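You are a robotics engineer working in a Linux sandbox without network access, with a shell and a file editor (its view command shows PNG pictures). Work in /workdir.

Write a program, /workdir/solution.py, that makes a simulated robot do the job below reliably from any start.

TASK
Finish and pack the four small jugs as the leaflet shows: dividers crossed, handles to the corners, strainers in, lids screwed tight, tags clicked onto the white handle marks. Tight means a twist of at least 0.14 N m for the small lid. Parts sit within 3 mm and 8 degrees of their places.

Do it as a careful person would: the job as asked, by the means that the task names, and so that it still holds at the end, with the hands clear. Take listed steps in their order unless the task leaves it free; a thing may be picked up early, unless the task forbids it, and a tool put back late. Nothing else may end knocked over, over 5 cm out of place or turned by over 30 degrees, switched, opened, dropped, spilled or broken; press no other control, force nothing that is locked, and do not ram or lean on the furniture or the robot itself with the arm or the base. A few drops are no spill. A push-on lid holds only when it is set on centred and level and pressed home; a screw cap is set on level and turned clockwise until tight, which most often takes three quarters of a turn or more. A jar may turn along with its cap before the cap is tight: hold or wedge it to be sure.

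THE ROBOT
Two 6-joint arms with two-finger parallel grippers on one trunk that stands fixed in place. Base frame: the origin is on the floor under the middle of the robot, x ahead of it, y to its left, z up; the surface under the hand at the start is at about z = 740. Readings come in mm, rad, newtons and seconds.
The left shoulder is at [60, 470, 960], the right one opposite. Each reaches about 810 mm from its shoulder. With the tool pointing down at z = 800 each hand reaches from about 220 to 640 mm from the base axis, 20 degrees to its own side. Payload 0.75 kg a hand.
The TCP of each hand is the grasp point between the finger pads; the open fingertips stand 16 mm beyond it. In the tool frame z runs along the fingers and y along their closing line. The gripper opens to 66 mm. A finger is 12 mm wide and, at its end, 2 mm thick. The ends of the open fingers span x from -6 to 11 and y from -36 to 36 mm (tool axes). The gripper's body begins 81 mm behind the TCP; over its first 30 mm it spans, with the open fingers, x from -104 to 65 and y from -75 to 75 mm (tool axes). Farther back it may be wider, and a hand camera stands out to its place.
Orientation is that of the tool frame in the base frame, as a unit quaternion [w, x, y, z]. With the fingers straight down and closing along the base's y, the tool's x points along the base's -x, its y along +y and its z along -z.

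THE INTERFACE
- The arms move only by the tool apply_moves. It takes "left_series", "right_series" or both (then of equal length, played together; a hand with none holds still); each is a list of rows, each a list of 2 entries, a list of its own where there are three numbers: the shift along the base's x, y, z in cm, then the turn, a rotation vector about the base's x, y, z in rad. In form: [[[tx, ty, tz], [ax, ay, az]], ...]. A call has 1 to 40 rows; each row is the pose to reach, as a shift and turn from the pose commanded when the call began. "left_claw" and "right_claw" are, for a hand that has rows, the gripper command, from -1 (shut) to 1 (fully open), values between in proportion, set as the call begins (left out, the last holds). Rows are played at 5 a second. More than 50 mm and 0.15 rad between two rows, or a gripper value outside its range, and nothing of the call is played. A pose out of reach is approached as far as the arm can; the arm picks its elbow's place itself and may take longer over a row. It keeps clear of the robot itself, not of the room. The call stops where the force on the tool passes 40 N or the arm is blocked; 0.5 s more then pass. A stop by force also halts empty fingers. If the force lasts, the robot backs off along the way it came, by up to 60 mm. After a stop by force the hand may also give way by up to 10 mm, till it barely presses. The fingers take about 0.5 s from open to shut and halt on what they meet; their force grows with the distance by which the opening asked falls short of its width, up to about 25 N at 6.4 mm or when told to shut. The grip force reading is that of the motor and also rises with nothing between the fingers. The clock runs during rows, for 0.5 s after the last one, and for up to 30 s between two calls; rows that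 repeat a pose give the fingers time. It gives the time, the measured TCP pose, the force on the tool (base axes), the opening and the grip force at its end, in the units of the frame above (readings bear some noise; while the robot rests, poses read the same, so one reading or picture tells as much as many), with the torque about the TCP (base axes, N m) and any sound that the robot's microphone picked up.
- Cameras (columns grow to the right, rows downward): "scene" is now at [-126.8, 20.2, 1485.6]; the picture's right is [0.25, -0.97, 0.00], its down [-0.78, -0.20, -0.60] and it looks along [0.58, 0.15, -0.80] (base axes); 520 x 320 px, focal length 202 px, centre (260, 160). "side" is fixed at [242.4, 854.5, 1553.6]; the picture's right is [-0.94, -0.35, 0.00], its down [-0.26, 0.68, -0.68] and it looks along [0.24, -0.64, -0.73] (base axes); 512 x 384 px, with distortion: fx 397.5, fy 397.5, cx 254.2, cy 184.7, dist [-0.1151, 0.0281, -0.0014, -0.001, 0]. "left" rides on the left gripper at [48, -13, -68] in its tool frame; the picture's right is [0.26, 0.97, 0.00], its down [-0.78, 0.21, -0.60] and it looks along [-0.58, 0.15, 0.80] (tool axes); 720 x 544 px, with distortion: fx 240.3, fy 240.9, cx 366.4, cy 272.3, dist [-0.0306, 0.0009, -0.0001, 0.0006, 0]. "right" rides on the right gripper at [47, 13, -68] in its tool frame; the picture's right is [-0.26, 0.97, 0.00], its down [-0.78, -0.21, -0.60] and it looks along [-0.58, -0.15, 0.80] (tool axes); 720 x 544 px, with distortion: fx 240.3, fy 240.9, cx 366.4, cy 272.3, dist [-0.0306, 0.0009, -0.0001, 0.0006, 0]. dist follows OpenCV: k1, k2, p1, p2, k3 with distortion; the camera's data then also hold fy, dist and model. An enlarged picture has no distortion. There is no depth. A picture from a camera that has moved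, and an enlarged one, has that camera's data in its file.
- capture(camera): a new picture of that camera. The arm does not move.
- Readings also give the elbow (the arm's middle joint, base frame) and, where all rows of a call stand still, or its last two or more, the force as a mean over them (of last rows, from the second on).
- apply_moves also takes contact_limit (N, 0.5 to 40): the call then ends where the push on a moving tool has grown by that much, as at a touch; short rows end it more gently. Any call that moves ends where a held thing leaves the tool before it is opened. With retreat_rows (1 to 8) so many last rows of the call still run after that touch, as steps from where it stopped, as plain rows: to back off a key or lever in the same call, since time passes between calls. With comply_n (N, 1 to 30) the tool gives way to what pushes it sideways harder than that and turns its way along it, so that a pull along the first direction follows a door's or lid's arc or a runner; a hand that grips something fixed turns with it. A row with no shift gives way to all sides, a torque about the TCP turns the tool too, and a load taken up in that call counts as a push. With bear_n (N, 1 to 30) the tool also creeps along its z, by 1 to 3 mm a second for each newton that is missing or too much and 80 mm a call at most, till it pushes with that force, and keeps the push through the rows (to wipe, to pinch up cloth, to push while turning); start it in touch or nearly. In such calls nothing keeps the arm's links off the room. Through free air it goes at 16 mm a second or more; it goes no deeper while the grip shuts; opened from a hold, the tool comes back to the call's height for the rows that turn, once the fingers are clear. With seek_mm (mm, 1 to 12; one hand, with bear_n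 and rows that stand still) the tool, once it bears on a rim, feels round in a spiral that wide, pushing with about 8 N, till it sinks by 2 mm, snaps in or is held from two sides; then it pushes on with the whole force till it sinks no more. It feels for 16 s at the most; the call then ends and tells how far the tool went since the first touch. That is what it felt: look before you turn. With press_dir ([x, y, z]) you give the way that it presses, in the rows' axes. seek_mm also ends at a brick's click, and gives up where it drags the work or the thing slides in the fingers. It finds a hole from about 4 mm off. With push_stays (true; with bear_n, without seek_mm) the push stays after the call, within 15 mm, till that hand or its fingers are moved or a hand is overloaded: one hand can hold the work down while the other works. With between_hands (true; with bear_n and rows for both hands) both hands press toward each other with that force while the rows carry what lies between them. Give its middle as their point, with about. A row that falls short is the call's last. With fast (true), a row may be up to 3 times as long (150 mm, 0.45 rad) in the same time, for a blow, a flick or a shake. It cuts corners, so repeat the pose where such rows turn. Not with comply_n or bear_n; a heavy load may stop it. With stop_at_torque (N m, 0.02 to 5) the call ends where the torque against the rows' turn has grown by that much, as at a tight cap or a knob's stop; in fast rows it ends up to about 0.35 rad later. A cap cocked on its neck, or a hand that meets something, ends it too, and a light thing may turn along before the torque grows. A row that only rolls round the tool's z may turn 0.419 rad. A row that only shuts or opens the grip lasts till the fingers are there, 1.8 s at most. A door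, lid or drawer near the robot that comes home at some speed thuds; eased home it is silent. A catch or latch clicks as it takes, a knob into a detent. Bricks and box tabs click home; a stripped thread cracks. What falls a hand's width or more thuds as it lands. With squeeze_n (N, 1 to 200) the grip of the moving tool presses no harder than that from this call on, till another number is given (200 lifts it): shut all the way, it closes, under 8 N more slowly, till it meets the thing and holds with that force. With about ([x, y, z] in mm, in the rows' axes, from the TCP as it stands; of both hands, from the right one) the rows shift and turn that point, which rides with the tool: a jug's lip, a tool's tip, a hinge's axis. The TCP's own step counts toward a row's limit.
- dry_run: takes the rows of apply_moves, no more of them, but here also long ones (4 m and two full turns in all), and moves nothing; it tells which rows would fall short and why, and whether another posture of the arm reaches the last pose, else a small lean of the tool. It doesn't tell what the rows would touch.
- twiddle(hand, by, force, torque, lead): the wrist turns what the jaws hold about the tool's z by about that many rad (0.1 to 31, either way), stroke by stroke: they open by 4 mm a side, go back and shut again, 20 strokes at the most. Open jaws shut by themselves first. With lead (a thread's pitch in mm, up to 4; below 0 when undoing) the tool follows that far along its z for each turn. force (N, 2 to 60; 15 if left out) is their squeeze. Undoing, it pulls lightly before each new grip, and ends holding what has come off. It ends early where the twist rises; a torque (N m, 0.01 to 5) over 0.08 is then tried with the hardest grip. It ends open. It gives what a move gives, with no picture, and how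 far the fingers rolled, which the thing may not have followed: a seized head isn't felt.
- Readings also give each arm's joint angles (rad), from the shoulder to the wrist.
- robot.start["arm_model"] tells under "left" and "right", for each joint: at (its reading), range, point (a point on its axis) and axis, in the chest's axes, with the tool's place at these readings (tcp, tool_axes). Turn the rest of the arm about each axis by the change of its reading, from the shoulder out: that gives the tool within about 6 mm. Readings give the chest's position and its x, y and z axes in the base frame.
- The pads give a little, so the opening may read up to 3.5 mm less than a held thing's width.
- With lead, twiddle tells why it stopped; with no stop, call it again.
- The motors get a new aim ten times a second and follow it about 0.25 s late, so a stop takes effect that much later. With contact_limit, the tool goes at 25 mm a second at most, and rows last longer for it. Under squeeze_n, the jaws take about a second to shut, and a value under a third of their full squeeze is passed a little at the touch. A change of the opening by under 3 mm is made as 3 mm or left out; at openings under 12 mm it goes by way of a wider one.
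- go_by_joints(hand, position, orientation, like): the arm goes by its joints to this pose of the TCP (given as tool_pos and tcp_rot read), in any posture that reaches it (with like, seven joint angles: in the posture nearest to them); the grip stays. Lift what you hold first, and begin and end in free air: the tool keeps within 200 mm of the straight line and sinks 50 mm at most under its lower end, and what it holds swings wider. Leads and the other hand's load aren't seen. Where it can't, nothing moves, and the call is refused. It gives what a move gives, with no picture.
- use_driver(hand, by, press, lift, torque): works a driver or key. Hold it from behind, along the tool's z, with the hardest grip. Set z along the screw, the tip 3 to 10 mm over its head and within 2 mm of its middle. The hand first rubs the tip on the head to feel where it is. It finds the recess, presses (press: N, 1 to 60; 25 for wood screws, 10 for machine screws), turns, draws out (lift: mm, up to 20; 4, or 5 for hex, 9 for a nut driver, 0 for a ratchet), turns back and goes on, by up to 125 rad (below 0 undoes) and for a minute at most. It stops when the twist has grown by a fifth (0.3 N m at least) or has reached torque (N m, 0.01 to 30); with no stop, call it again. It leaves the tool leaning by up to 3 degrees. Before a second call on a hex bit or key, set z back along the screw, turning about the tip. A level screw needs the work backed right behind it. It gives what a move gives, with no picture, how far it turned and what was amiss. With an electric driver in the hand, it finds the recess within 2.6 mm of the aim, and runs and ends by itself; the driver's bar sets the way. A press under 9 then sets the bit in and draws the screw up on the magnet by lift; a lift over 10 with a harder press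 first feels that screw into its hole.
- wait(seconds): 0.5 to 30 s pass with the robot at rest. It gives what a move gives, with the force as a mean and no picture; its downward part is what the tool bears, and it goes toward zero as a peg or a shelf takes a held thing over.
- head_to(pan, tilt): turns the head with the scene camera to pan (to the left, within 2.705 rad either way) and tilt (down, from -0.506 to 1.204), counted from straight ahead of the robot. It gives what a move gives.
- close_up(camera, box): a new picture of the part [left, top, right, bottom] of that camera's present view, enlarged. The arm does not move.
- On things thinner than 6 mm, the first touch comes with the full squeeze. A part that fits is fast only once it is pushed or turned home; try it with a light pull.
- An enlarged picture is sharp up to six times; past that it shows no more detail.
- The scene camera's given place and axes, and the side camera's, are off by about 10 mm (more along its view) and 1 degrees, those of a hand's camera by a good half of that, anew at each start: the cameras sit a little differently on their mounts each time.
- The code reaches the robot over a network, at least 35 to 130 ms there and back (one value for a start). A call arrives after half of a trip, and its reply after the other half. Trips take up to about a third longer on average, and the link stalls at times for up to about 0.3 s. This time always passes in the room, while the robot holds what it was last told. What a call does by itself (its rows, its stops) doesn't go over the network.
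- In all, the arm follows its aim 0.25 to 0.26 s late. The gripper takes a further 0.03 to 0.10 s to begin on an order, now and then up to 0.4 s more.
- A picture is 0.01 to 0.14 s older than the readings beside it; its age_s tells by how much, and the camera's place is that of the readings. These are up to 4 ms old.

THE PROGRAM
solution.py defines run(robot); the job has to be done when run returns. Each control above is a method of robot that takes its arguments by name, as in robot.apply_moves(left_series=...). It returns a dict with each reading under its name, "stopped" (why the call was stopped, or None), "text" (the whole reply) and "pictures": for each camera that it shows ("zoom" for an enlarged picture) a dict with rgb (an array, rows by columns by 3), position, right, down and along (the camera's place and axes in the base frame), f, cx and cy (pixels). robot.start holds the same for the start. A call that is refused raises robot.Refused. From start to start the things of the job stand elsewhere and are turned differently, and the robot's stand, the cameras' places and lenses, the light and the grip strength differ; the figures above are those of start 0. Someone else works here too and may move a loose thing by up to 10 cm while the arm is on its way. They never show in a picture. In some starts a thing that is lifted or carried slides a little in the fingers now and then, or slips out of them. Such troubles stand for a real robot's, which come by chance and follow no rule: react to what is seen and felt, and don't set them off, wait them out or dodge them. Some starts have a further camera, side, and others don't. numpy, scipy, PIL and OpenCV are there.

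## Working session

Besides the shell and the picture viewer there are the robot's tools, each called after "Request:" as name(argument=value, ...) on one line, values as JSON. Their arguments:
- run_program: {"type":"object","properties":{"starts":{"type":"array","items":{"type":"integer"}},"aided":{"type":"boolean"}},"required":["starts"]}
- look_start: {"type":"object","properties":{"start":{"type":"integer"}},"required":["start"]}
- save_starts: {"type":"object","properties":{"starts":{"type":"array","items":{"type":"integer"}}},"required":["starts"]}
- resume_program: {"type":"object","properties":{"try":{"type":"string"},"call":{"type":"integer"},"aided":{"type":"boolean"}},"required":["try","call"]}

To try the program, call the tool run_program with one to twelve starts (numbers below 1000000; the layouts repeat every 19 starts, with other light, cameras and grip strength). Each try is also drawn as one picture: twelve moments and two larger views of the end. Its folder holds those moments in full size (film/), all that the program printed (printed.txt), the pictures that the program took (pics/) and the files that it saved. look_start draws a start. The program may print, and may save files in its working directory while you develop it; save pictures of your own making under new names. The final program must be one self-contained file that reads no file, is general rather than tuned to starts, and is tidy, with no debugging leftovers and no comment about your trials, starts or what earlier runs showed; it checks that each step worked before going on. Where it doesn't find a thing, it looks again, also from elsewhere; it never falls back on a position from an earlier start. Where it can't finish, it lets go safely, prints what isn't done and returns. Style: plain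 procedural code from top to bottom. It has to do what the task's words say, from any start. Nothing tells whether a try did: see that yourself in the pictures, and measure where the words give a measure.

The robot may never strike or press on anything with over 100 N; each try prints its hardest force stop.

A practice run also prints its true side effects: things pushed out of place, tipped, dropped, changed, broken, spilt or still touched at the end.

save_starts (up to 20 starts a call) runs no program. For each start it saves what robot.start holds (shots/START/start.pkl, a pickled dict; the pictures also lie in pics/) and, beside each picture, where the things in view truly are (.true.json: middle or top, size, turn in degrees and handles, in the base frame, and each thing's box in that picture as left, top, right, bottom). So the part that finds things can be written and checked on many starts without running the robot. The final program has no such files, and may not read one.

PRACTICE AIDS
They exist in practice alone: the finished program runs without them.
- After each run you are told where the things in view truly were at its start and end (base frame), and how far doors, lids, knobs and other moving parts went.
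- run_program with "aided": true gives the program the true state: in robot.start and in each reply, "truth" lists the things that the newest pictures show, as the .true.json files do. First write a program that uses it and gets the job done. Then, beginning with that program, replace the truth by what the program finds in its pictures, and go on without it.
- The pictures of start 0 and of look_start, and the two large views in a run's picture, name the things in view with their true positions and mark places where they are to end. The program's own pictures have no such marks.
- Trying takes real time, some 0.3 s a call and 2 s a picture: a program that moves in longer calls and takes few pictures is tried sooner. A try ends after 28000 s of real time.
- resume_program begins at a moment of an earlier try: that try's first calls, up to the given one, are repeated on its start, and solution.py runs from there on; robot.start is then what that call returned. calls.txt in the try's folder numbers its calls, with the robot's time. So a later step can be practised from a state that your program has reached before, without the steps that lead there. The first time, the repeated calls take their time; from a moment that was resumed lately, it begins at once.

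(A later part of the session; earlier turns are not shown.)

```bash
cd /workdir; cat src/20_camera.py src/30_edges.py
```

```text
# ---------------------------------------------------------------- pictures

def given_pose(picture):
    """The camera's pose as the robot tells it: x to the right, y down, z along the view."""
    pose = shift(*picture["position"])
    axes = np.c_[picture["right"], picture["down"], picture["along"]]
    pose[:3, :3] = Rotation.from_matrix(axes).as_matrix()
    return pose


def project(view, points, pose=None):
    """Pixels of points in the base frame; nan for those behind or far beside the camera."""
    seen = carry(inverse(view["pose"] if pose is None else pose), points)
    flat = seen[..., :2] / np.maximum(seen[..., 2:], 1e-6)
    square = np.minimum((flat ** 2).sum(-1, keepdims=True), 10.0)
    k1, k2, p1, p2, _ = view["dist"]
    bent = (flat * (1 + k1 * square + k2 * square ** 2 + 2 * flat @ [[p2], [p1]]) + square * [p2, p1])
    return np.where(square < 6, bent * view["focus"] + view["centre"], np.nan)


def sight(view, pixels):
    """Directions of pixels in the camera's own axes."""
    flat = (np.asarray(pixels, float).reshape(-1, 2) - view["centre"]) / view["focus"]
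    flat = cv2.undistortPoints(flat[:, None], np.eye(3), view["dist"])[:, 0]
    return unit(np.c_[flat, np.ones(len(flat))])


def at_height(view, pixels, z):
    """The points at a height that the pixels show."""
    rays = sight(view, pixels) @ view["pose"][:3, :3].T
    eye = view["pose"][:3, 3]
    return eye + rays * (z - eye[2]) / np.minimum(rays[:, 2:], -1e-3)


def lens_of(picture):
    return {"focus": np.array([picture["f"], picture.get("fy", picture["f"])]),
            "centre": np.array([picture["cx"], picture["cy"]]) - 0.5,
            "dist": np.array(picture.get("dist", np.zeros(5)), float),
            "size": np.array(picture["rgb"].shape[1::-1])}


def view_of(camera, picture):
    """A picture with the true pose of its camera."""
    view = dict(lens_of(picture), camera=camera, rgb=picture["rgb"])
    view["tools"] = {hand: tool(hand) for hand in HANDS}
    view["gaps"] = {hand: gap(hand) for hand in HANDS}
    if camera in HANDS:
        arm = world[camera]
        view["joints"] = joints_for(camera, arm["given offset"] @ given_pose(picture) @ inverse(arm["given mount"]))
        view["tools"][camera] = chain(camera, view["joints"] + arm["zero"])[2]
        view["pose"] = view["tools"][camera] @ arm["mount"]
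    else:
        view["pose"] = given_pose(picture) @ world.get("head error", np.eye(4))
    view["given"] = given_pose(picture)  # DBG
    keep(view)  # DBG
    return view


def look(camera, points=None):
    """A new view; given points, it is enlarged as far as they all stay in it."""
    if points is not None:
        lens = world[camera]["lens"]
        pixels = np.clip(np.nan_to_num(project(lens, points, tool(camera) @ world[camera]["mount"])), 0, lens["size"])
        half = lens["size"] / 2 * max(0.25, (np.ptp(pixels, axis=0) / lens["size"]).max())
        if half[0] < 0.4 * lens["size"][0]:
            middle = np.clip((pixels.min(0) + pixels.max(0)) / 2, half, lens["size"] - half)
            corners = [int(value) for value in np.r_[middle - half, middle + half]]
            return view_of(camera, world["robot"].close_up(camera=camera, box=corners)["pictures"]["zoom"])
    return view_of(camera, world["robot"].capture(camera=camera)["pictures"][camera])


# ---------------------------------------------------------------- calibration of the arms

def spots(view):
    """Distinct spots of a hand camera's picture, away from the dark fingers."""
    dark = (cv2.blur(view["rgb"], (5, 5)).max(2) < 60).astype(np.uint8)
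    dark = cv2.dilate(cv2.morphologyEx(dark, cv2.MORPH_OPEN, np.ones((7, 7))), np.ones((13, 13)))
    grey = cv2.cvtColor(view["rgb"], cv2.COLOR_RGB2GRAY)
    finder = cv2.SIFT_create(1200, contrastThreshold=0.015, enable_precise_upscale=True)
    points, marks = finder.detectAndCompute(grey, 1 - dark)
    return (sight(view, [point.pt for point in points]), np.array([point.size for point in points]),
            np.sqrt(marks / marks.sum(1, keepdims=True)))


def matched_rays(views):
    """Pairs of rays that show the same spot in two views, with the views' numbers and a weight."""
    found = [spots(view) for view in views]
    pairs = []
    for (i, (rays_a, size_a, marks_a)), (j, (rays_b, size_b, marks_b)) in itertools.combinations(enumerate(found), 2):
        unlike = 1 - marks_a @ marks_b.T
        best, two = unlike.argmin(1), np.partition(unlike, 1, axis=1)
        good = two[:, 0] < 0.6 * two[:, 1]
        if views[i]["camera"] == views[j]["camera"]:
            good &= np.linalg.norm(rays_a - rays_b[best], axis=1) > 0.015
        if good.sum() < 12:
            continue
        a, b = rays_a[good], rays_b[best[good]]
        agree = cv2.findEssentialMat(a[:, :2] / a[:, 2:], b[:, :2] / b[:, 2:], np.eye(3), cv2.RANSAC, 0.99, 0.005)[1]
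        if agree is not None and agree.sum() >= 12:
            size = np.maximum(size_a[good], size_b[best[good]])
            pairs.append((i, j, *(x[agree[:, 0] > 0] for x in (a, b, 1 / np.maximum(1, size / 5)))))
    return pairs


def adjust_arms(views, known):
    """Finds each joint's zero and each hand camera's mount, so that matched rays meet.

    known: for each hand, the information matrix of its mount.
    """
    pairs = matched_rays(views)
    spread = np.r_[np.tile([1.5, 1.5, 1.5, 3, 1.5, 2, 6, 6, 6, 0.6, 0.6, 0.6], 2), np.full(6 * len(views), 0.06)]
    prior, errors = np.diag(spread ** -2.0), np.zeros(len(spread))
    prior[6:12, 6:12] += known["left"]
    prior[18:24, 18:24] += known["right"]
    for blur in np.maximum(0.08 * 0.7 ** np.arange(22), 0.0025):
        poses, slopes = [], []
        for k, view in enumerate(views):
            hand = view["camera"]
            own, jitter = 12 * HANDS.index(hand), 24 + 6 * k
            joints = view["joints"] + np.radians(errors[own:own + 6] + errors[jitter:jitter + 6])
            held = chain(hand, joints)[2]
            pose = held @ twist(errors[own + 6:own + 12]) @ world[hand]["mount"]
            slope = np.zeros((6, len(errors)))
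            slope[:, own:own + 6] = slope[:, jitter:jitter + 6] = np.radians(jacobian(hand, joints, pose[:3, 3]))
            slope[:3, own + 6:own + 9] = held[:3, :3]
            slope[:3, own + 9:own + 12] = np.radians(np.cross(held[:3, :3].T, pose[:3, 3] - held[:3, 3]).T)
            slope[3:, own + 9:own + 12] = np.radians(held[:3, :3])
            poses.append(pose)
            slopes.append(slope)
        normal, pull, fitting = prior.copy(), prior @ errors, 0
        for i, j, a, b, trust in pairs:
            a, b = a @ poses[i][:3, :3].T, b @ poses[j][:3, :3].T
            base = poses[j][:3, 3] - poses[i][:3, 3]
            across, by_a, by_b = np.cross(a, b), np.cross(base, a), np.cross(b, base)
            scale = np.sqrt((by_a ** 2 + by_b ** 2).sum(1)) / trust
            miss = across @ base / scale
            across -= np.outer(across @ base, base) / (base @ base)
            slope = np.c_[-across, np.cross(a, by_b), across, np.cross(b, by_a)] / scale[:, None]
            weight = 0.3 / (blur * (1 + (miss / blur) ** 2)) ** 2
            both = np.r_[slopes[i], slopes[j]]
            normal += both.T @ (slope.T * weight @ slope) @ both
            pull += both.T @ (slope.T @ (weight * miss))
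            fitting += np.sum(np.abs(miss) < blur)
        errors -= np.linalg.solve(normal, pull)
    trace("arms", fitting, sum(len(p[2]) for p in pairs), errors[:24], errors[24:].std())  # DBG
    world["cov"] = np.linalg.inv(normal)[:24, :24]  # DBG
    return errors[:24].reshape(2, 12), fitting


# ---------------------------------------------------------------- fitting outlines to pictures

# For each kind of edge, the ways in which the colour inside may differ from that outside.
BRIGHTER, YELLOWER, GREYER = (0.58, 0.58, 0.58), (0.15, 0.65, -0.75), (-0.75, 0.45, 0.48)
DARKER, REDDER, BLUER = (-0.58, -0.58, -0.58), (0.8, -0.45, -0.4), (-0.1, -0.6, 0.8)
EDGE_KINDS = {"dark": (DARKER, DARKER), "bright": (BRIGHTER, BRIGHTER), "card": (YELLOWER, YELLOWER),
              "card top": (BRIGHTER, YELLOWER), "grey": (GREYER, GREYER), "grey top": (BRIGHTER, GREYER),
              "pink": ((0.8, 0.4, 0.45), BLUER), "red": (REDDER, REDDER), "any": (BRIGHTER, DARKER),
              "yellow": ((0.5, 0.35, -0.8), YELLOWER)}


def edge(points, along, outward, kind):
    """Rows of an outline: point, direction, the way out of the thing, and the two colour steps."""
    points = np.atleast_2d(points)
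    return np.column_stack([np.broadcast_to(part, points.shape)
                            for part in (points, along, outward, *EDGE_KINDS[kind])])


def segment(start, end, outward, kind, spacing):
    start, end = np.array(start, float), np.array(end, float)
    count = max(1, int(round(np.linalg.norm(end - start) / spacing)))
    return edge(start + np.outer((np.arange(count) + 0.5) / count, end - start), unit(end - start), outward, kind)


def polygon(corners, kind, spacing, outward=1):
    """The edges of a level face whose corners go round anticlockwise."""
    corners = np.array(corners, float)
    return np.concatenate([segment(a, b, outward * unit(np.cross(b - a, UP)), kind, spacing)
                           for a, b in zip(corners, np.roll(corners, -1, 0))])


def rectangle(x, y, z):
    return [(x[0], y[0], z), (x[1], y[0], z), (x[1], y[1], z), (x[0], y[1], z)]


def radial(degrees):
    angles = np.radians(np.atleast_1d(degrees))
    return np.column_stack([np.cos(angles), np.sin(angles), 0 * angles])


def circle(radius, z, degrees, kind, outward=(1, 0)):
    """Points of a level circle; outward is given as its radial and upward part."""
    out = radial(degrees)
    return edge(radius * out + z * UP, np.cross(UP, out), outward[0] * out + outward[1] * UP, kind)


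def flanks(profile, eye, kind, spacing):
    """The two side outlines of a turned shape, given as (z, radius) pairs."""
    profile = np.array(profile, float)
    z = np.arange(profile[0, 0] + spacing / 2, profile[-1, 0], spacing)
    radius = np.interp(z, *profile.T)
    slope = (np.interp(z + 1, *profile.T) - np.interp(z - 1, *profile.T)) / 2
    cosine = (radius + slope * (eye[2] - z)) / max(np.hypot(*eye[:2]), 1e-3)
    shown = np.abs(cosine) < 0.97
    z, radius, slope = z[shown, None], radius[shown, None], slope[shown, None]
    rows = []
    for side in (1, -1):
        out = radial(np.degrees(np.arctan2(eye[1], eye[0]) + side * np.arccos(cosine[shown])))
        points, normal = radius * out + z * UP, out - slope * UP
        rows.append(edge(points, unit(np.cross(normal, points - eye)), normal, kind))
    return np.concatenate(rows)


def moved(pose, rows):
    return np.column_stack([carry(pose, rows[:, :3]), rows[:, 3:6] @ pose[:3, :3].T,
                            rows[:, 6:9] @ pose[:3, :3].T, rows[:, 9:]])


def hull(points):
    """A convex solid: its planes, and the corners of its faces."""
    skin = ConvexHull(np.array(points, float))
    return np.unique(skin.equations.round(4), axis=0), skin.points[skin.simplices]


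def dotted(solids, spacing):
    """Points all over the surfaces of solids."""
    faces = np.concatenate([solid[1] for solid in solids])
    dots = [faces.reshape(-1, 3)]
    for face in faces:
        count = int(1.5 * np.linalg.norm(face - np.roll(face, 1, 0), axis=1).max() / spacing) + 1
        a, b = np.array(np.triu_indices(count + 1)) / count
        dots.append(np.c_[a, b - a, 1 - b] @ face)
    dots = np.concatenate(dots)
    return dots[np.unique((dots / spacing).round() @ (1, 1e3, 1e6), return_index=True)[1]]


def box(low, high):
    return hull(list(itertools.product(*zip(low, high))))


def turned(*profile, angles=range(0, 360, 20)):
    """A convex solid with a profile of (z, radius) pairs."""
    return hull(np.concatenate([radius * radial(angles) + z * UP for z, radius in profile]))


def blocked(solids, pose, eye, points, grown):
    """Which lines of sight meet one of the solids, these being grown by so many mm."""
    eye, way = carry(inverse(pose), eye), (points - eye) @ pose[:3, :3]
    end = 1 - 0.5 / np.linalg.norm(way, axis=1)
    hit = np.zeros(len(points), bool)
    for planes, _ in solids:
        closing = way @ planes[:, :3].T + 1e-9
        crossing = (grown - planes[:, :3] @ eye - planes[:, 3]) / closing
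        enter = np.where(closing < 0, crossing, 0).max(1)
        hit |= enter < np.minimum(np.where(closing > 0, crossing, 1).min(1), end)
    return hit


def pose_in(view, thing):
    """Where a thing was when the picture was taken; a held thing rides with its hand."""
    for hand in HANDS:
        if world[hand]["held"] is thing:
            return view["tools"][hand] @ thing["grasp"]
    return thing["pose"]


def in_sight(view, thing, pose, points):
    """Which points of a thing are in the picture, and hidden neither by things nor by the fingers."""
    eye = view["pose"][:3, 3]
    pixels = project(view, points)
    shown = ((pixels > 4) & (pixels < view["size"] - 5)).all(1)
    if thing["kind"] == "fingers":
        return shown
    for other in world["things"]:
        if other is not thing:
            shown &= ~blocked(SOLIDS[other["kind"]], pose_in(view, other), eye, points, -0.3)
    for hand in HANDS:
        for solids, place in hand_solids(view["tools"][hand], view["gaps"][hand], hand != view["camera"]):
            shown &= ~blocked(solids, place, eye, points, 0.5)
    return shown & ~blocked(SOLIDS[thing["kind"]], pose, eye, points, -0.8)


def drawn(view, thing, pose):
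    """The part of a thing's outline that shows in a view, in the thing's own frame."""
    eye = carry(inverse(pose), view["pose"][:3, 3])
    rows = finger_outline(view["gaps"][view["camera"]]) if thing["kind"] == "fingers" else OUTLINES[thing["kind"]](eye)
    return rows[in_sight(view, thing, pose, carry(pose, rows[:, :3]))]


def in_picture(view, rows):
    """Pixels of an outline, and the directions in the picture that lead out of the thing."""
    pixels = project(view, rows[:, :3])
    along = unit(project(view, rows[:, :3] + 0.2 * rows[:, 3:6]) - pixels)
    across = along[:, ::-1] * [1, -1]
    outward = project(view, rows[:, :3] + 0.2 * rows[:, 6:9]) - pixels
    return pixels, across * np.where((across * outward).sum(1, keepdims=True) < 0, -1, 1)


def colour_slopes(view, blur):
    """How the colours change to the right and downward, relative to the brightness around."""
    if ("slopes", blur) not in view:
        rgb = view["rgb"].astype(np.float32)
        level = cv2.GaussianBlur(rgb.mean(2), (0, 0), 6 + 2 * blur)[..., None] + 40
        rgb = cv2.GaussianBlur(rgb, (0, 0), blur)
        view["slopes", blur] = [cv2.Sobel(rgb, -1, dx, 1 - dx) * ((0.6 + blur) / 4) / level for dx in (1, 0)]
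    return view["slopes", blur]


def slopes_at(view, pixels, blur):
    where = np.nan_to_num(pixels, nan=-9).astype(np.float32)
    return [cv2.remap(slope, where, None, cv2.INTER_LINEAR) for slope in colour_slopes(view, blur)]


def edge_strength(view, pixels, across, rows, blur):
    """For pixels (outline point, trial, 2), the size of a colour step of the right kind and direction."""
    right, down = slopes_at(view, pixels, blur)
    x, y = across[..., :1].astype(np.float32), across[..., 1:].astype(np.float32)
    step, sideways = -(right * x + down * y), right * y - down * x
    size = np.sqrt((step ** 2).sum(-1))
    kind = (step @ rows[:, 9:].reshape(-1, 2, 3).transpose(0, 2, 1).astype(np.float32)).max(-1)
    straight = size ** 2 / (size ** 2 + (sideways ** 2).sum(-1) + 1e-5)
    return size, np.clip(5 * (kind / (size + 1e-4) - 0.1), 0, 1) * straight ** 2


def nearest_edges(view, rows, reach):
    """For each outline point, how far out (pixels) the best fitting edge lies, and how sure that is."""
    pixels, across = in_picture(view, rows)
    offsets = np.arange(-np.ceil(reach) - 1, np.ceil(reach) + 1.1, 0.5)
    size, fitting = edge_strength(view, pixels[:, None] + offsets[:, None] * across[:, None], across[:, None], rows, 0.8)
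    peak = (size[:, 2:-2] >= size[:, 1:-3]) & (size[:, 2:-2] > size[:, 3:-1])
    sure = (fitting * np.clip((size - 0.02) / (size + 0.05), 0, 1))[:, 2:-2] * peak
    best = (sure * np.exp(-(offsets[2:-2] / reach) ** 2)).argmax(1)
    each = np.arange(len(rows))
    before, at, after = (size[each, best + k] for k in (0, 2, 4))
    finer = np.clip(0.5 * (before - after) / np.minimum(before - 2 * at + after, -1e-6), -0.5, 0.5)
    return pixels, across, offsets[best + 2] + finer, sure[each, best]


def fit(views, thing, spread, reach=4.0):
    """Fits a thing's pose to the edges in the views.

    spread: how unsure its shift (mm) and turn (degrees) are; reach: how far to look for edges (mm).
    Gives the nudge, its information matrix and the share of the outline that was found.
    """
    prior = np.diag(np.array(spread, float) ** -2)
    nudge = np.zeros(6)
    for share in (1, 1, 0.7, 0.5, 0.35, 0.25, 0.2, 0.2):
        matches = []
        for view in views:
            pose = nudged(pose_in(view, thing), nudge)
            rows = drawn(view, thing, pose)
            if len(rows) > 3:
                scale = view["focus"][0] / np.median(np.linalg.norm(carry(pose, rows[:, :3]) - view["pose"][:3, 3], axis=1))
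                near = max(reach * share * scale, 1.5, 0.6 * scale)
                pixels, across, offset, sure = nearest_edges(view, moved(pose, rows), near)
                steps = [project(view, carry(nudged(pose, 0.1 * one), rows[:, :3])) for one in np.eye(6)]
                slope = np.nan_to_num(np.column_stack([((step - pixels) * across).sum(1) / 0.1 for step in steps]))
                matches.append(np.column_stack([slope, offset, sure, np.full((len(rows), 2), (near, max(0.5, 0.25 * scale)))]))
        if not matches:
            return np.zeros(6), 0 * prior, 0.0
        slope, (offset, sure, near, noise) = np.concatenate(matches)[:, :6], np.concatenate(matches)[:, 6:].T
        change = np.zeros(6)
        for narrowing in (1, 0.6, 0.4, 0.4):
            weight = 0.3 * sure / noise ** 2 / (1 + ((offset - slope @ change) / (narrowing * near)) ** 2) ** 2
            information = slope.T * weight @ slope
            change = np.linalg.solve(information + prior, slope.T @ (weight * offset) - prior @ nudge)
        nudge += change
    found = (sure > 0.15) & (np.abs(offset - slope @ change) < 0.7 * near)
    trace("fit", thing["kind"], [v.get("n") for v in views], nudge, "sd", np.sqrt(np.diag(np.linalg.inv(information + prior))), "found %d/%d" % (found.sum(), len(found)))  # DBG
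    return nudge, information, found.sum() / max(len(found), 15)


def scores(view, thing, pose, shifts, blur):
    """How well the outline fits when the pose is shifted by each of the shifts."""
    rows = moved(pose, drawn(view, thing, pose))
    if len(rows) < 8:
        return np.zeros(len(shifts))
    rows = rows[::len(rows) // 100 + 1]
    across = in_picture(view, rows)[1]
    size, fitting = edge_strength(view, project(view, rows[:, None, :3] + shifts), across[:, None], rows, blur)
    return (fitting * size / (size + 0.12)).sum(0) / max(len(rows), 20)


def search(views, thing, reach, yaws=(0,), step=1.5):
    """The nudge within reach (mm) and the given turns that fits a thing's outline best, and its score."""
    grid = np.arange(-np.ceil(reach / step), np.ceil(reach / step) + 1) * step
    shifts = np.array([(x, y, 0) for x in grid for y in grid if np.hypot(x, y) <= reach + step / 2])
    best = (np.zeros(6), -1.0)
    for yaw in yaws:
        total = 0
        for view in views:
            pose = pose_in(view, thing) @ turn("z", yaw)
            scale = view["focus"][0] / np.linalg.norm(pose[:3, 3] - view["pose"][:3, 3])
            total = total + scores(view, thing, pose, shifts, max(0.8, round(0.4 * step * scale)))
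        total = total / len(views) * (1 - 0.1 * (shifts ** 2).sum(1) / reach ** 2)
        if total.max() > best[1]:
            best = (np.r_[shifts[total.argmax()], 0, 0, yaw], total.max())
    trace("search", thing["kind"], best[0], float(best[1]))  # DBG
    return best
```

```bash
cd /workdir; cat src/40_shapes.py src/45_find.py src/50_calibrate.py src/55_space.py
```

```text
# ---------------------------------------------------------------- shapes

TIP = 16.0                      # the fingertips' z in the tool's frame
PAD_BACK, PAD_FRONT = -1.55, 8.4
PAD = (PAD_BACK + PAD_FRONT) / 2


def finger_section(depth):
    """The corners of the left finger at a depth behind its tip, with the fingers shut."""
    return [(x, y, TIP - depth) for x in (PAD_BACK - 0.356 * depth, PAD_FRONT + 0.2 * depth)
            for y in (0.1 * depth, 1.9 + 0.443 * depth)]


FINGER_CORNERS = (finger_section(0) + finger_section(62),
                  finger_section(34) + finger_section(62) + [(x, y, z) for x, z in ((26, -32), (26, -48), (20, -81), (-22, -81))
                                                             for y in (7, 32)])
FINGER = {side: [hull(np.array(corners) * (1, side, 1)) for corners in FINGER_CORNERS] for side in (1, -1)}
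HAND_BODY = (((-35, -75, -111), (35, 75, -81)), ((-104, -25, -135), (-35, 25, -85)), ((30, -28, -90), (68, 28, -56)),
             ((-45, -45, -230), (45, 45, -111)))
BODY = [box(*corners) for corners in HAND_BODY]


def hand_solids(pose, opening, whole):
    return [(FINGER[side], pose @ shift(y=side * opening / 2)) for side in (1, -1)] + [(BODY, pose)] * whole


def finger_outline(opening):
    rows = []
    for side in (1, -1):
        near, far, farther = ((np.array(finger_section(depth)) + (0, opening / 2, 0)) * (1, side, 1) for depth in (0, 28, 50))
        rows += [segment(near[3], far[3], (0.3, side, 0.3), "dark", 2), segment(near[0], farther[0], (-1, -side, 0), "dark", 3),
                 segment(near[0], near[2], (0, -side, 1), "dark", 1.5)]
    return np.concatenate(rows)


def facing(eye, half, step):
    """Angles round a turned shape on the side toward the eye."""
    return np.degrees(np.arctan2(eye[1], eye[0])) + np.arange(-half, half + 1, step)


# Each thing has its origin in the middle of its foot; a tag and the rail have it in the middle of their top.
OUTER, INNER, WALL_TOP, FLOOR = 125.5, 121.5, 100.0, 4.0
CARD_LENGTH, CARD_HEIGHT, CARD_HALF, FLAP = 120.0, 90.0, 1.5, 28.0
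RIM, NECK, SEAT, MARK, CELL = 172.3, 157.5, 105.2, (-52.0, 0.0, 169.6), 53.8
JUG_BODY = ((0, 41), (7, 43.4), (30, 44), (50, 43.9), (70, 43.3), (90, 42), (110, 38.9), (132, 31.3))
CAP_LOW, CAP_TOP, STRAINER_TOP, CLIP = 13.4, 26.0, 54.0, 2.5
LEVER = [(3.9, 5.7, 29.5), (-32, 7.1, 31), (-41, 5.8, 31), (-43.9, 3, 31)]
LEVER += [(x, -y, z) for x, y, z in LEVER[::-1]]
CLIP_HALF = 3.75
CLIP_PROFILE = np.array([(9.3, 0), (9.3, -14.4), (7.3, -14.4), (7.3, -CLIP), (-7.3, -CLIP), (-7.3, -19.5),
                         (-9.3, -19.5), (-9.3, 0)])


def carton_outline(eye):
    rows = [polygon(rectangle((-OUTER, OUTER), (-OUTER, OUTER), WALL_TOP), "card top", 7),
            polygon(rectangle((-INNER, INNER), (-INNER, INNER), WALL_TOP), "bright", 7, -1)]
    for out in radial((0, 90, 180, 270)):
        if eye @ out > OUTER + 30:
            along = OUTER * np.cross(UP, out)
            rows.append(segment(OUTER * out - along, OUTER * out + along, -UP, "card", 14))
    return np.concatenate(rows)


def divider_outline(flap, eye):
    """flap: the side (1 or -1) to which the flap at +x is folded; 1 has its slot above, -1 below."""
    rows = []
    for end in (1, -1):
        x, inner, y = end * CARD_LENGTH, end * (CARD_LENGTH - 2 * CARD_HALF), end * flap
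        for side in (1, -1):
            rows.append(segment((6 * end, side * CARD_HALF, CARD_HEIGHT), (inner, side * CARD_HALF, CARD_HEIGHT),
                                (0, side, 0), "card top", 5))
            if side * eye[1] > 20:
                rows.append(segment((6 * end, side * CARD_HALF, 0), (inner, side * CARD_HALF, 0), -UP, "any", 8))
        if flap > 0:
            rows.append(segment((5.5 * end, -1, CARD_HEIGHT), (5.5 * end, 1, CARD_HEIGHT), (-end, 0, 0), "card top", 0.4))
        else:
            near = np.copysign(CARD_HALF, eye[1])
            rows.append(segment((2 * end, near, 8), (2 * end, near, 44), (-end, 0, 0), "bright", 4))
        corners = ((x, -y * CARD_HALF), (x, y * FLAP), (inner, y * FLAP), (inner, y * CARD_HALF))
        for a, b, out in zip(corners, corners[1:], ((end, 0, 0), (0, y, 0), (-end, 0, 0))):
            rows.append(segment((*a, CARD_HEIGHT), (*b, CARD_HEIGHT), out, "card top", 2.5))
        for corner, first, second in zip(corners, ((0, -y), (end, 0), (0, y)), ((end, 0), (0, y), (-end, 0))):
            shows = np.array([first, second]) @ (eye[:2] - corner) > 0
            if shows[0] != shows[1]:
                rows.append(segment((*corner, 3), (*corner, CARD_HEIGHT - 3), (*np.add(first, second), 0), "any", 6))
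    return np.concatenate(rows)


def divider_solids(flap):
    return [box((-CARD_LENGTH, -CARD_HALF, 0), (CARD_LENGTH, CARD_HALF, CARD_HEIGHT))] + [
        box((end * (CARD_LENGTH - 2 * CARD_HALF), 0, 0), (end * CARD_LENGTH, end * flap * FLAP, CARD_HEIGHT))
        for end in (1, -1)]


def jug_outline(eye):
    angles, near = np.arange(0, 360, 8.0), facing(eye, 64, 8)
    rows = [circle(29.3, RIM, angles[(angles > 30) & (angles < 330) & (abs(angles - 180) > 16)], "grey top"),
            circle(22.8, RIM, angles[5:-4], "bright", (-1, 0)), circle(15.3, NECK, angles[::2], "dark"),
            flanks(((141, 29.5), (169, 29.5)), eye, "grey", 5), flanks(JUG_BODY[1:], eye, "pink", 6),
            circle(30.4, 132.4, near, "pink", (0, 1)), circle(43.4, 7, near, "pink", (0, -1)),
            polygon(rectangle((-56.5, -47.4), (-6.35, 6.35), MARK[2]), "bright", 3)]
    for side in (1, -1):
        rows.append(segment((-32, 7 * side, 167), (-64, 7 * side, 167), (0, side, 0), "grey top", 3))
        if abs(eye[1]) < 0.3 * abs(eye[0] + 79):
            rows.append(segment((-79, 7 * side, 65), (-79, 7 * side, 145), (0, side, 0), "grey", 8))
    return np.concatenate(rows)


def lid_outline(eye):
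    angles = np.arange(0, 360, 8.0)
    rows = [circle(29.5, CAP_TOP, angles[abs(angles - 180) > 20], "bright"), polygon(LEVER, "grey", 2.5),
            flanks(((CAP_LOW + 1, 29.5), (CAP_TOP - 2, 29.5)), eye, "red", 3), flanks(((1, 22.2), (12, 22.2)), eye, "grey", 3)]
    if eye[2] < np.hypot(*eye[:2]):
        rows.append(circle(29.5, CAP_LOW, facing(eye, 64, 8), "red", (0, -1)))
    return np.concatenate(rows)


def strainer_outline(eye):
    angles = np.arange(0, 360, 10.0)
    return np.concatenate([circle(21.2, STRAINER_TOP, angles, "any"), circle(12.7, STRAINER_TOP, angles[::2], "any"),
                           flanks(((4, 13.8), (46, 13.8)), eye, "grey", 3)])


def tag_outline(eye):
    """The clip's edges that stand against what lies behind it, and the disc if its face shows."""
    rows, ends = [], np.roll(CLIP_PROFILE, -1, 0)
    normals = unit((ends - CLIP_PROFILE)[:, ::-1] * (-1, 1))
    shown = ((eye[1:] - CLIP_PROFILE) * normals).sum(1) > 0
    for k, (a, b) in enumerate(zip(CLIP_PROFILE, ends)):
        for x in (CLIP_HALF, -CLIP_HALF):
            if (eye[0] / x > 1) != shown[k]:
                rows.append(segment((x, *a), (x, *b), (x / CLIP_HALF, *normals[k]), "yellow", 1.2))
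        if shown[k] != shown[k - 1] and a[1] != -CLIP:
            rows.append(segment((-CLIP_HALF, *a), (CLIP_HALF, *a), (0, *(normals[k] + normals[k - 1])), "yellow", 1.2))
    if eye[1] < -30:
        out = radial(np.arange(110, 431, 10))[:, (0, 2, 1)]
        rows.append(edge(18 * out + (0, -9.4, -37.1), np.cross(out, (0, 1, 0)), out, "any"))
    return np.concatenate(rows)


def rail_outline(eye):
    return np.concatenate([polygon(rectangle((-123, 123), (-7, 7), 0), "grey top", 5)])


OUTLINES = {"carton": carton_outline, "divider": lambda eye: divider_outline(1, eye),
            "cross divider": lambda eye: divider_outline(-1, eye), "jug": jug_outline, "lid": lid_outline,
            "strainer": strainer_outline, "tag": tag_outline, "rail": rail_outline}
SOLIDS = {"carton": [hull(carry(turn("z", angle), list(itertools.product((INNER, OUTER), (-OUTER, OUTER), (0, WALL_TOP)))))
                     for angle in (0, 90, 180, 270)],
          "divider": divider_solids(1), "cross divider": divider_solids(-1),
          "jug": [turned(*JUG_BODY[1::2], (0, 42)), turned((132, 29.5), (156, 29.5)), box((-84, -7, 58), (-74.5, 7, 152)),
                  hull([(x, y, z) for x, z in ((-28, 169), (-65, 169), (-79, 162), (-84, 150), (-28, 152)) for y in (7, -7)]),
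                  hull([(44, 0, RIM), (26, 13, RIM), (26, -13, RIM), (28, 0, 152)])]
                 + [turned((156, 26), (156, 29.3), (RIM, 26), (RIM, 29.3), angles=(a, a + 20, a + 40)) for a in range(0, 360, 40)],
          "lid": [turned((0, 22.2), (CAP_LOW, 22.2)), turned((CAP_LOW, 29.5), (CAP_TOP, 29.5)), box((-43.9, -6, 27), (3.9, 6, 30.5))],
          "strainer": [turned((0, 12), (3, 13.8), (52, 13.8)), turned((52.3, 21.2), (STRAINER_TOP, 21.2))],
          "tag": [box((-3.7, -9.3, -CLIP), (3.7, 9.3, 0)), box((-3.7, -9.3, -19.4), (3.7, -7.3, 0)), box((-3.7, 7.3, -14.4), (3.7, 9.3, 0)),
                  hull([(18 * x, y, 18 * z - 37.1) for x, z, _ in radial(range(0, 360, 30)) for y in (-9.4, -7.4)])],
          "rail": [box((-123, -7, -9), (123, 7, 0))] + [box((110 * end, -9, -66), (128 * end, 9, -9)) for end in (1, -1)]}
# The height of each kind's top face above its origin, and of its origin above the table at the start.
TOPS = {"carton": (WALL_TOP, 0), "divider": (CARD_HEIGHT, 0), "cross divider": (CARD_HEIGHT, 0), "jug": (RIM, 0),
        "lid": (CAP_TOP, 0), "strainer": (STRAINER_TOP, 0), "tag": (0, 68.0), "rail": (0, 68.0 - CLIP)}


# ---------------------------------------------------------------- finding things

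def top_outline(kind):
    """The level edges at the top of a thing."""
    rows = OUTLINES[kind](1000 * UP)
    rows = rows[(np.abs(rows[:, 2] - TOPS[kind][0]) < 6) & (np.abs(rows[:, 5]) < 0.3)]
    return rows[::len(rows) // 90 + 1]


def edge_maps(view, colours, grid, blur):
    """Over a level grid, how well the picture shows an edge of each pair of colours that faces each of 16 ways."""
    pixels = project(view, grid)
    right, down = slopes_at(view, pixels, blur)
    by_x, by_y = (np.nan_to_num(np.gradient(pixels, axis=axis)).astype(np.float32) for axis in (0, 1))
    both = np.einsum("ijk,ijk->ij", right, right) + np.einsum("ijk,ijk->ij", down, down) + 1e-5
    maps = np.zeros((len(colours), 16, *both.shape), np.float32)
    for way, (x, y, _) in enumerate(radial(np.arange(8) * 22.5).astype(np.float32)):
        along = unit(x * by_y - y * by_x)
        step = right * along[..., 1:] - down * along[..., :1]
        size = np.sqrt(np.einsum("ijk,ijk->ij", step, step))
        strength = (size ** 2 / both) ** 2 * size / (size + 0.12)
        for k, pair in enumerate(colours.astype(np.float32)):
            first, second = step @ pair[:3] / (size + 1e-4), step @ pair[3:] / (size + 1e-4)
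            maps[k, way] = strength * np.clip(5 * np.maximum(first, second) - 0.5, 0, 1)
            maps[k, way + 8] = strength * np.clip(-5 * np.minimum(first, second) - 0.5, 0, 1)
    return maps


def candidates(views, kind, z, low, high, yaws, step=2.0):
    """Poses of a kind with its origin at a height, inside an area, best first with their scores."""
    rows = top_outline(kind)
    border = int(np.linalg.norm(rows[:, :2], axis=1).max() / step) + 2
    xs, ys = (np.arange(a - border * step, b + border * step, step) for a, b in zip(low, high))
    grid = np.stack(np.meshgrid(xs, ys, [z + TOPS[kind][0]], indexing="ij"), -1)[:, :, 0]
    colours, which = np.unique(rows[:, 9:], axis=0, return_inverse=True)
    total, weight = 0.0, np.full(grid.shape[:2], 0.3, np.float32)
    for view in views:
        coarse = grid[::3, ::3].reshape(-1, 3)
        shown = in_sight(view, {"kind": kind}, shift(z=-999), coarse).reshape(grid[::3, ::3].shape[:2])
        shown = cv2.resize(shown.astype(np.float32), None, fx=3, fy=3)[:len(xs), :len(ys)]
        if shown.mean() > 0.08:
            away = np.linalg.norm(grid - view["pose"][:3, 3], axis=-1)
            trust = shown * np.minimum(1, (view["focus"][0] / away) ** 2).astype(np.float32)
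            blur = max(0.8, round(0.4 * step * view["focus"][0] / away[shown > 0].min()))
            total = total + trust * edge_maps(view, colours, grid, blur)
            weight += trust
    if np.ndim(total) == 0:
        return []
    total /= weight
    best = np.zeros((2, len(xs) - 2 * border, len(ys) - 2 * border), np.float32)
    for yaw in yaws:
        placed = moved(turn("z", yaw), rows)
        across = np.cross(placed[:, 3:6], UP)
        across *= np.sign((across * placed[:, 6:9]).sum(1, keepdims=True))
        ways = np.round(np.degrees(np.arctan2(across[:, 1], across[:, 0])) / 22.5).astype(int) % 16
        score = np.zeros_like(best[0])
        for colour, way, (i, j) in zip(which.ravel(), ways, np.round(placed[:, :2] / step).astype(int) + border):
            score += total[colour, way, i:i + score.shape[0], j:j + score.shape[1]]
        best[1][score > best[0]] = yaw
        best[0] = np.maximum(best[0], score)
    found = []
    for _ in range(8):
        i, j = np.unravel_index(best[0].argmax(), best[0].shape)
        found.append((standing(xs[i + border], ys[j + border], z, best[1, i, j]), best[0, i, j] / len(rows)))
        cv2.circle(best[0], (int(j), int(i)), int(min(border, 40 / step)), 0, -1)
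    return found


# ---------------------------------------------------------------- calibration

# Places of the tool (x, y, z, yaw, lean, toward) from which the hand cameras see the table from many sides.
SURVEY = {"left": ((380, 40, 1015, -32, 18, -139), (372, 0, 1000, -26, 25, -98), (420, 200, 1000, 40, 20, 0),
                   (550, 165, 985, 14, 12, -22), (540, 227, 992, -93, 19, 53), (384, 208, 1047, -81, 28, 8),
                   (460, 450, 1000, -22, 24, -90), (524, 495, 1000, -33, 23, -53), (420, 540, 1060, 5, 5, 0)),
          "right": ((331, -132, 944, 41, 6, -22), (411, -73, 941, 79, 11, 13), (506, -135, 922, 8, 29, 121),
                    (521, -153, 905, 72, 17, -38), (510, -284, 1012, 61, 27, 55), (390, -172, 1028, -2, 18, -43))}
REST = {"left": pointing((260, 520, 1080), 0), "right": pointing((250, -440, 1020), 0)}


def adjust_mount(hand, views):
    """Sets a hand camera's mount so that the fingers are where its pictures show them."""
    fingers, arm = {"kind": "fingers", "pose": np.eye(4)}, world[hand]
    for reach, step in ((18, 1.5), (1.5, 0.5)):
        own = [dict(view, pose=arm["mount"]) for view in views]
        grid = np.arange(-reach, reach + 0.1, step)
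        shifts = np.array(list(itertools.product(grid, grid, grid)))
        total = sum(scores(view, fingers, np.eye(4), shifts, 1.6 * step) for view in own)
        arm["mount"] = shift(*-shifts[total.argmax()]) @ arm["mount"]
    nudge, information, found = fit([dict(view, pose=arm["mount"]) for view in views], fingers, (3, 3, 3, 0.5, 0.5, 0.5), 1.5)
    if found < 0.4:
        raise Trouble("the %s camera does not show its fingers" % hand)
    arm["mount"] = inverse(twist(nudge)) @ arm["mount"]
    return information / len(views)


def calibrate():
    """Measures how the joints' readings and the hand cameras' mounts are off."""
    views, known = [], {}
    for hand in HANDS:
        follow(hand, arc(hand, tool(hand), REST[hand]))
    for hand in HANDS:
        for k, place in enumerate(SURVEY[hand]):
            follow(hand, arc(hand, tool(hand), pointing(place[:3], *place[3:])), claw=-0.1 if k % 3 == 1 else 1.0)
            views.append(look(hand))
        follow(hand, arc(hand, tool(hand), REST[hand]), claw=1.0)
        known[hand] = adjust_mount(hand, [view for view in views if view["camera"] == hand])
    errors, fitting = adjust_arms(views, known)
    if fitting < 200:
        raise Trouble("the hand cameras show too little to measure the arms")
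    for hand, error in zip(HANDS, errors):
        world[hand]["zero"] = np.radians(error[:6])
        world[hand]["mount"] = twist(error[6:]) @ world[hand]["mount"]
        trace("mount", hand, between(world[hand]["given mount"], world[hand]["mount"]))  # DBG
    for view in views:
        hand = view["camera"]
        view["tools"][hand] = chain(hand, view["joints"] + world[hand]["zero"])[2]
        view["pose"] = view["tools"][hand] @ world[hand]["mount"]
    return views


# ---------------------------------------------------------------- room to move

DOTS = {kind: dotted(solids, 4) for kind, solids in SOLIDS.items()}
LOAD_DOTS = {kind: dotted(solids, 8) for kind, solids in SOLIDS.items()}
FINGER_DOTS, BODY_DOTS = dotted(FINGER[1], 5), dotted(BODY, 12)
ROOMY = 30.0


def things(*kinds):
    return [thing for thing in world["things"] if thing["kind"] in kinds]


def rests_on(thing, support):
    return thing is not None and (thing is support or rests_on(thing["on"], support))


def other_hand(hand):
    return HANDS[1 - HANDS.index(hand)]


def hand_dots(hand, pose, opening):
    """Balls (x, y, z, radius) that make up a hand and its forearm."""
    finger = FINGER_DOTS + (0, opening / 2, 0)
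    elbow, wrist = chain(hand, joints_for(hand, pose))[0][2:4]
    parts = ((carry(pose, np.r_[finger, finger * (1, -1, 1)]), 0), (carry(pose, BODY_DOTS), 3),
             (np.linspace(elbow, wrist, 12), 40))
    return np.concatenate([np.c_[dots, np.full(len(dots), radius)] for dots, radius in parts])


def obstacles(hand, *skipped):
    """What a hand has to keep clear of: the things that it doesn't hold, and the other hand."""
    dots = [carry(thing["pose"], DOTS[thing["kind"]]) for thing in world["things"]
            if not rests_on(thing, world[hand]["held"]) and not any(thing is one for one in skipped)]
    other = other_hand(hand)
    dots.append(hand_dots(other, tool(other), gap(other))[:, :3])
    return cKDTree(np.concatenate(dots), balanced_tree=False, compact_nodes=False)


def clearance(tree, balls):
    near = tree.query(balls[:, :3], distance_upper_bound=ROOMY + 40)[0]
    return min(ROOMY, (np.minimum(near, balls[:, 2] - TABLE) - balls[:, 3]).min())


def room(hand, pose, opening, tree):
    """The clearance of a hand at a pose, along with what it holds."""
    balls, held = hand_dots(hand, pose, opening), world[hand]["held"]
    if held:
        dots = carry(pose @ held["grasp"], LOAD_DOTS[held["kind"]])
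        balls = np.r_[balls, np.c_[dots, np.zeros(len(dots))]]
    return clearance(tree, balls)


def within_reach(hand, pose, inward=0.0):
    """A pose, drawn toward the shoulder as far as is needed to reach it."""
    back = -radial(bearing(hand, carry(pose, (0, 0, -HAND_LENGTH))))[0]
    for distance in np.arange(inward, inward + 200, 4):
        if leeway(hand, shift(*distance * back) @ pose) > 0:
            break
    return shift(*distance * back) @ pose


def clear_above(hand, pose):
    """A pose, raised till the hand and its load have room there."""
    tree = obstacles(hand)
    for rise in range(0, 240, 15):
        raised = within_reach(hand, shift(z=rise) @ pose)
        if room(hand, raised, gap(hand), tree) >= 20:
            break
    return raised


def route(hand, goal, opening):
    """Tool poses that lead to a goal up, across and down, with 20 mm of room or else as much as there is."""
    start, tree = tool(hand), obstacles(hand)
    ends = [(pose[:3, 3], room(hand, pose, opening, tree)) for pose in (start, goal)]
    lowest, best, most = min(start[2, 3], goal[2, 3]), None, 3.0
    for inward, rise in itertools.product((0, 100), (0, 30, 60, 100, 140, 180, 220, 260, 300)):
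        up, over = (within_reach(hand, shift(z=max(0, lowest + rise - pose[2, 3])) @ pose, inward) for pose in (start, goal))
        poses = line(start, up) + arc(hand, up, over) + [over] + line(over, goal, 20)
        joints = np.degrees([joints_for(hand, pose) for pose in poses])
        if np.abs(np.diff(joints, axis=0)).max() > 40 or min(leeway(hand, pose) for pose in poses) < -3:
            continue
        least = 20.0
        for pose in poses[::-1]:
            free = room(hand, pose, opening, tree)
            if free < min(at_end - 2 + 0.25 * np.linalg.norm(pose[:3, 3] - place) for place, at_end in ends):
                least = min(least, free)
            if least <= most:
                break
        if least > most:
            best, most = poses, least + 1
        if most > 20:
            break
    if best is None:
        raise Trouble("the %s hand finds no free way" % hand)
    trace("route", hand, len(best), float(most), [float(free) for _, free in ends])  # DBG
    return best


def travel(hand, goal, opening=None):
    """Takes the tool to a pose round whatever is in the way, setting the fingers' opening as it goes."""
    if opening is None:
        follow(hand, route(hand, goal, gap(hand)))
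    else:
        follow(hand, route(hand, goal, max(opening, gap(hand))), claw=opening / 33 - 1)


def rest(hand):
    if np.linalg.norm(between(tool(hand), REST[hand])[:3]) > 30:
        travel(hand, REST[hand])
```

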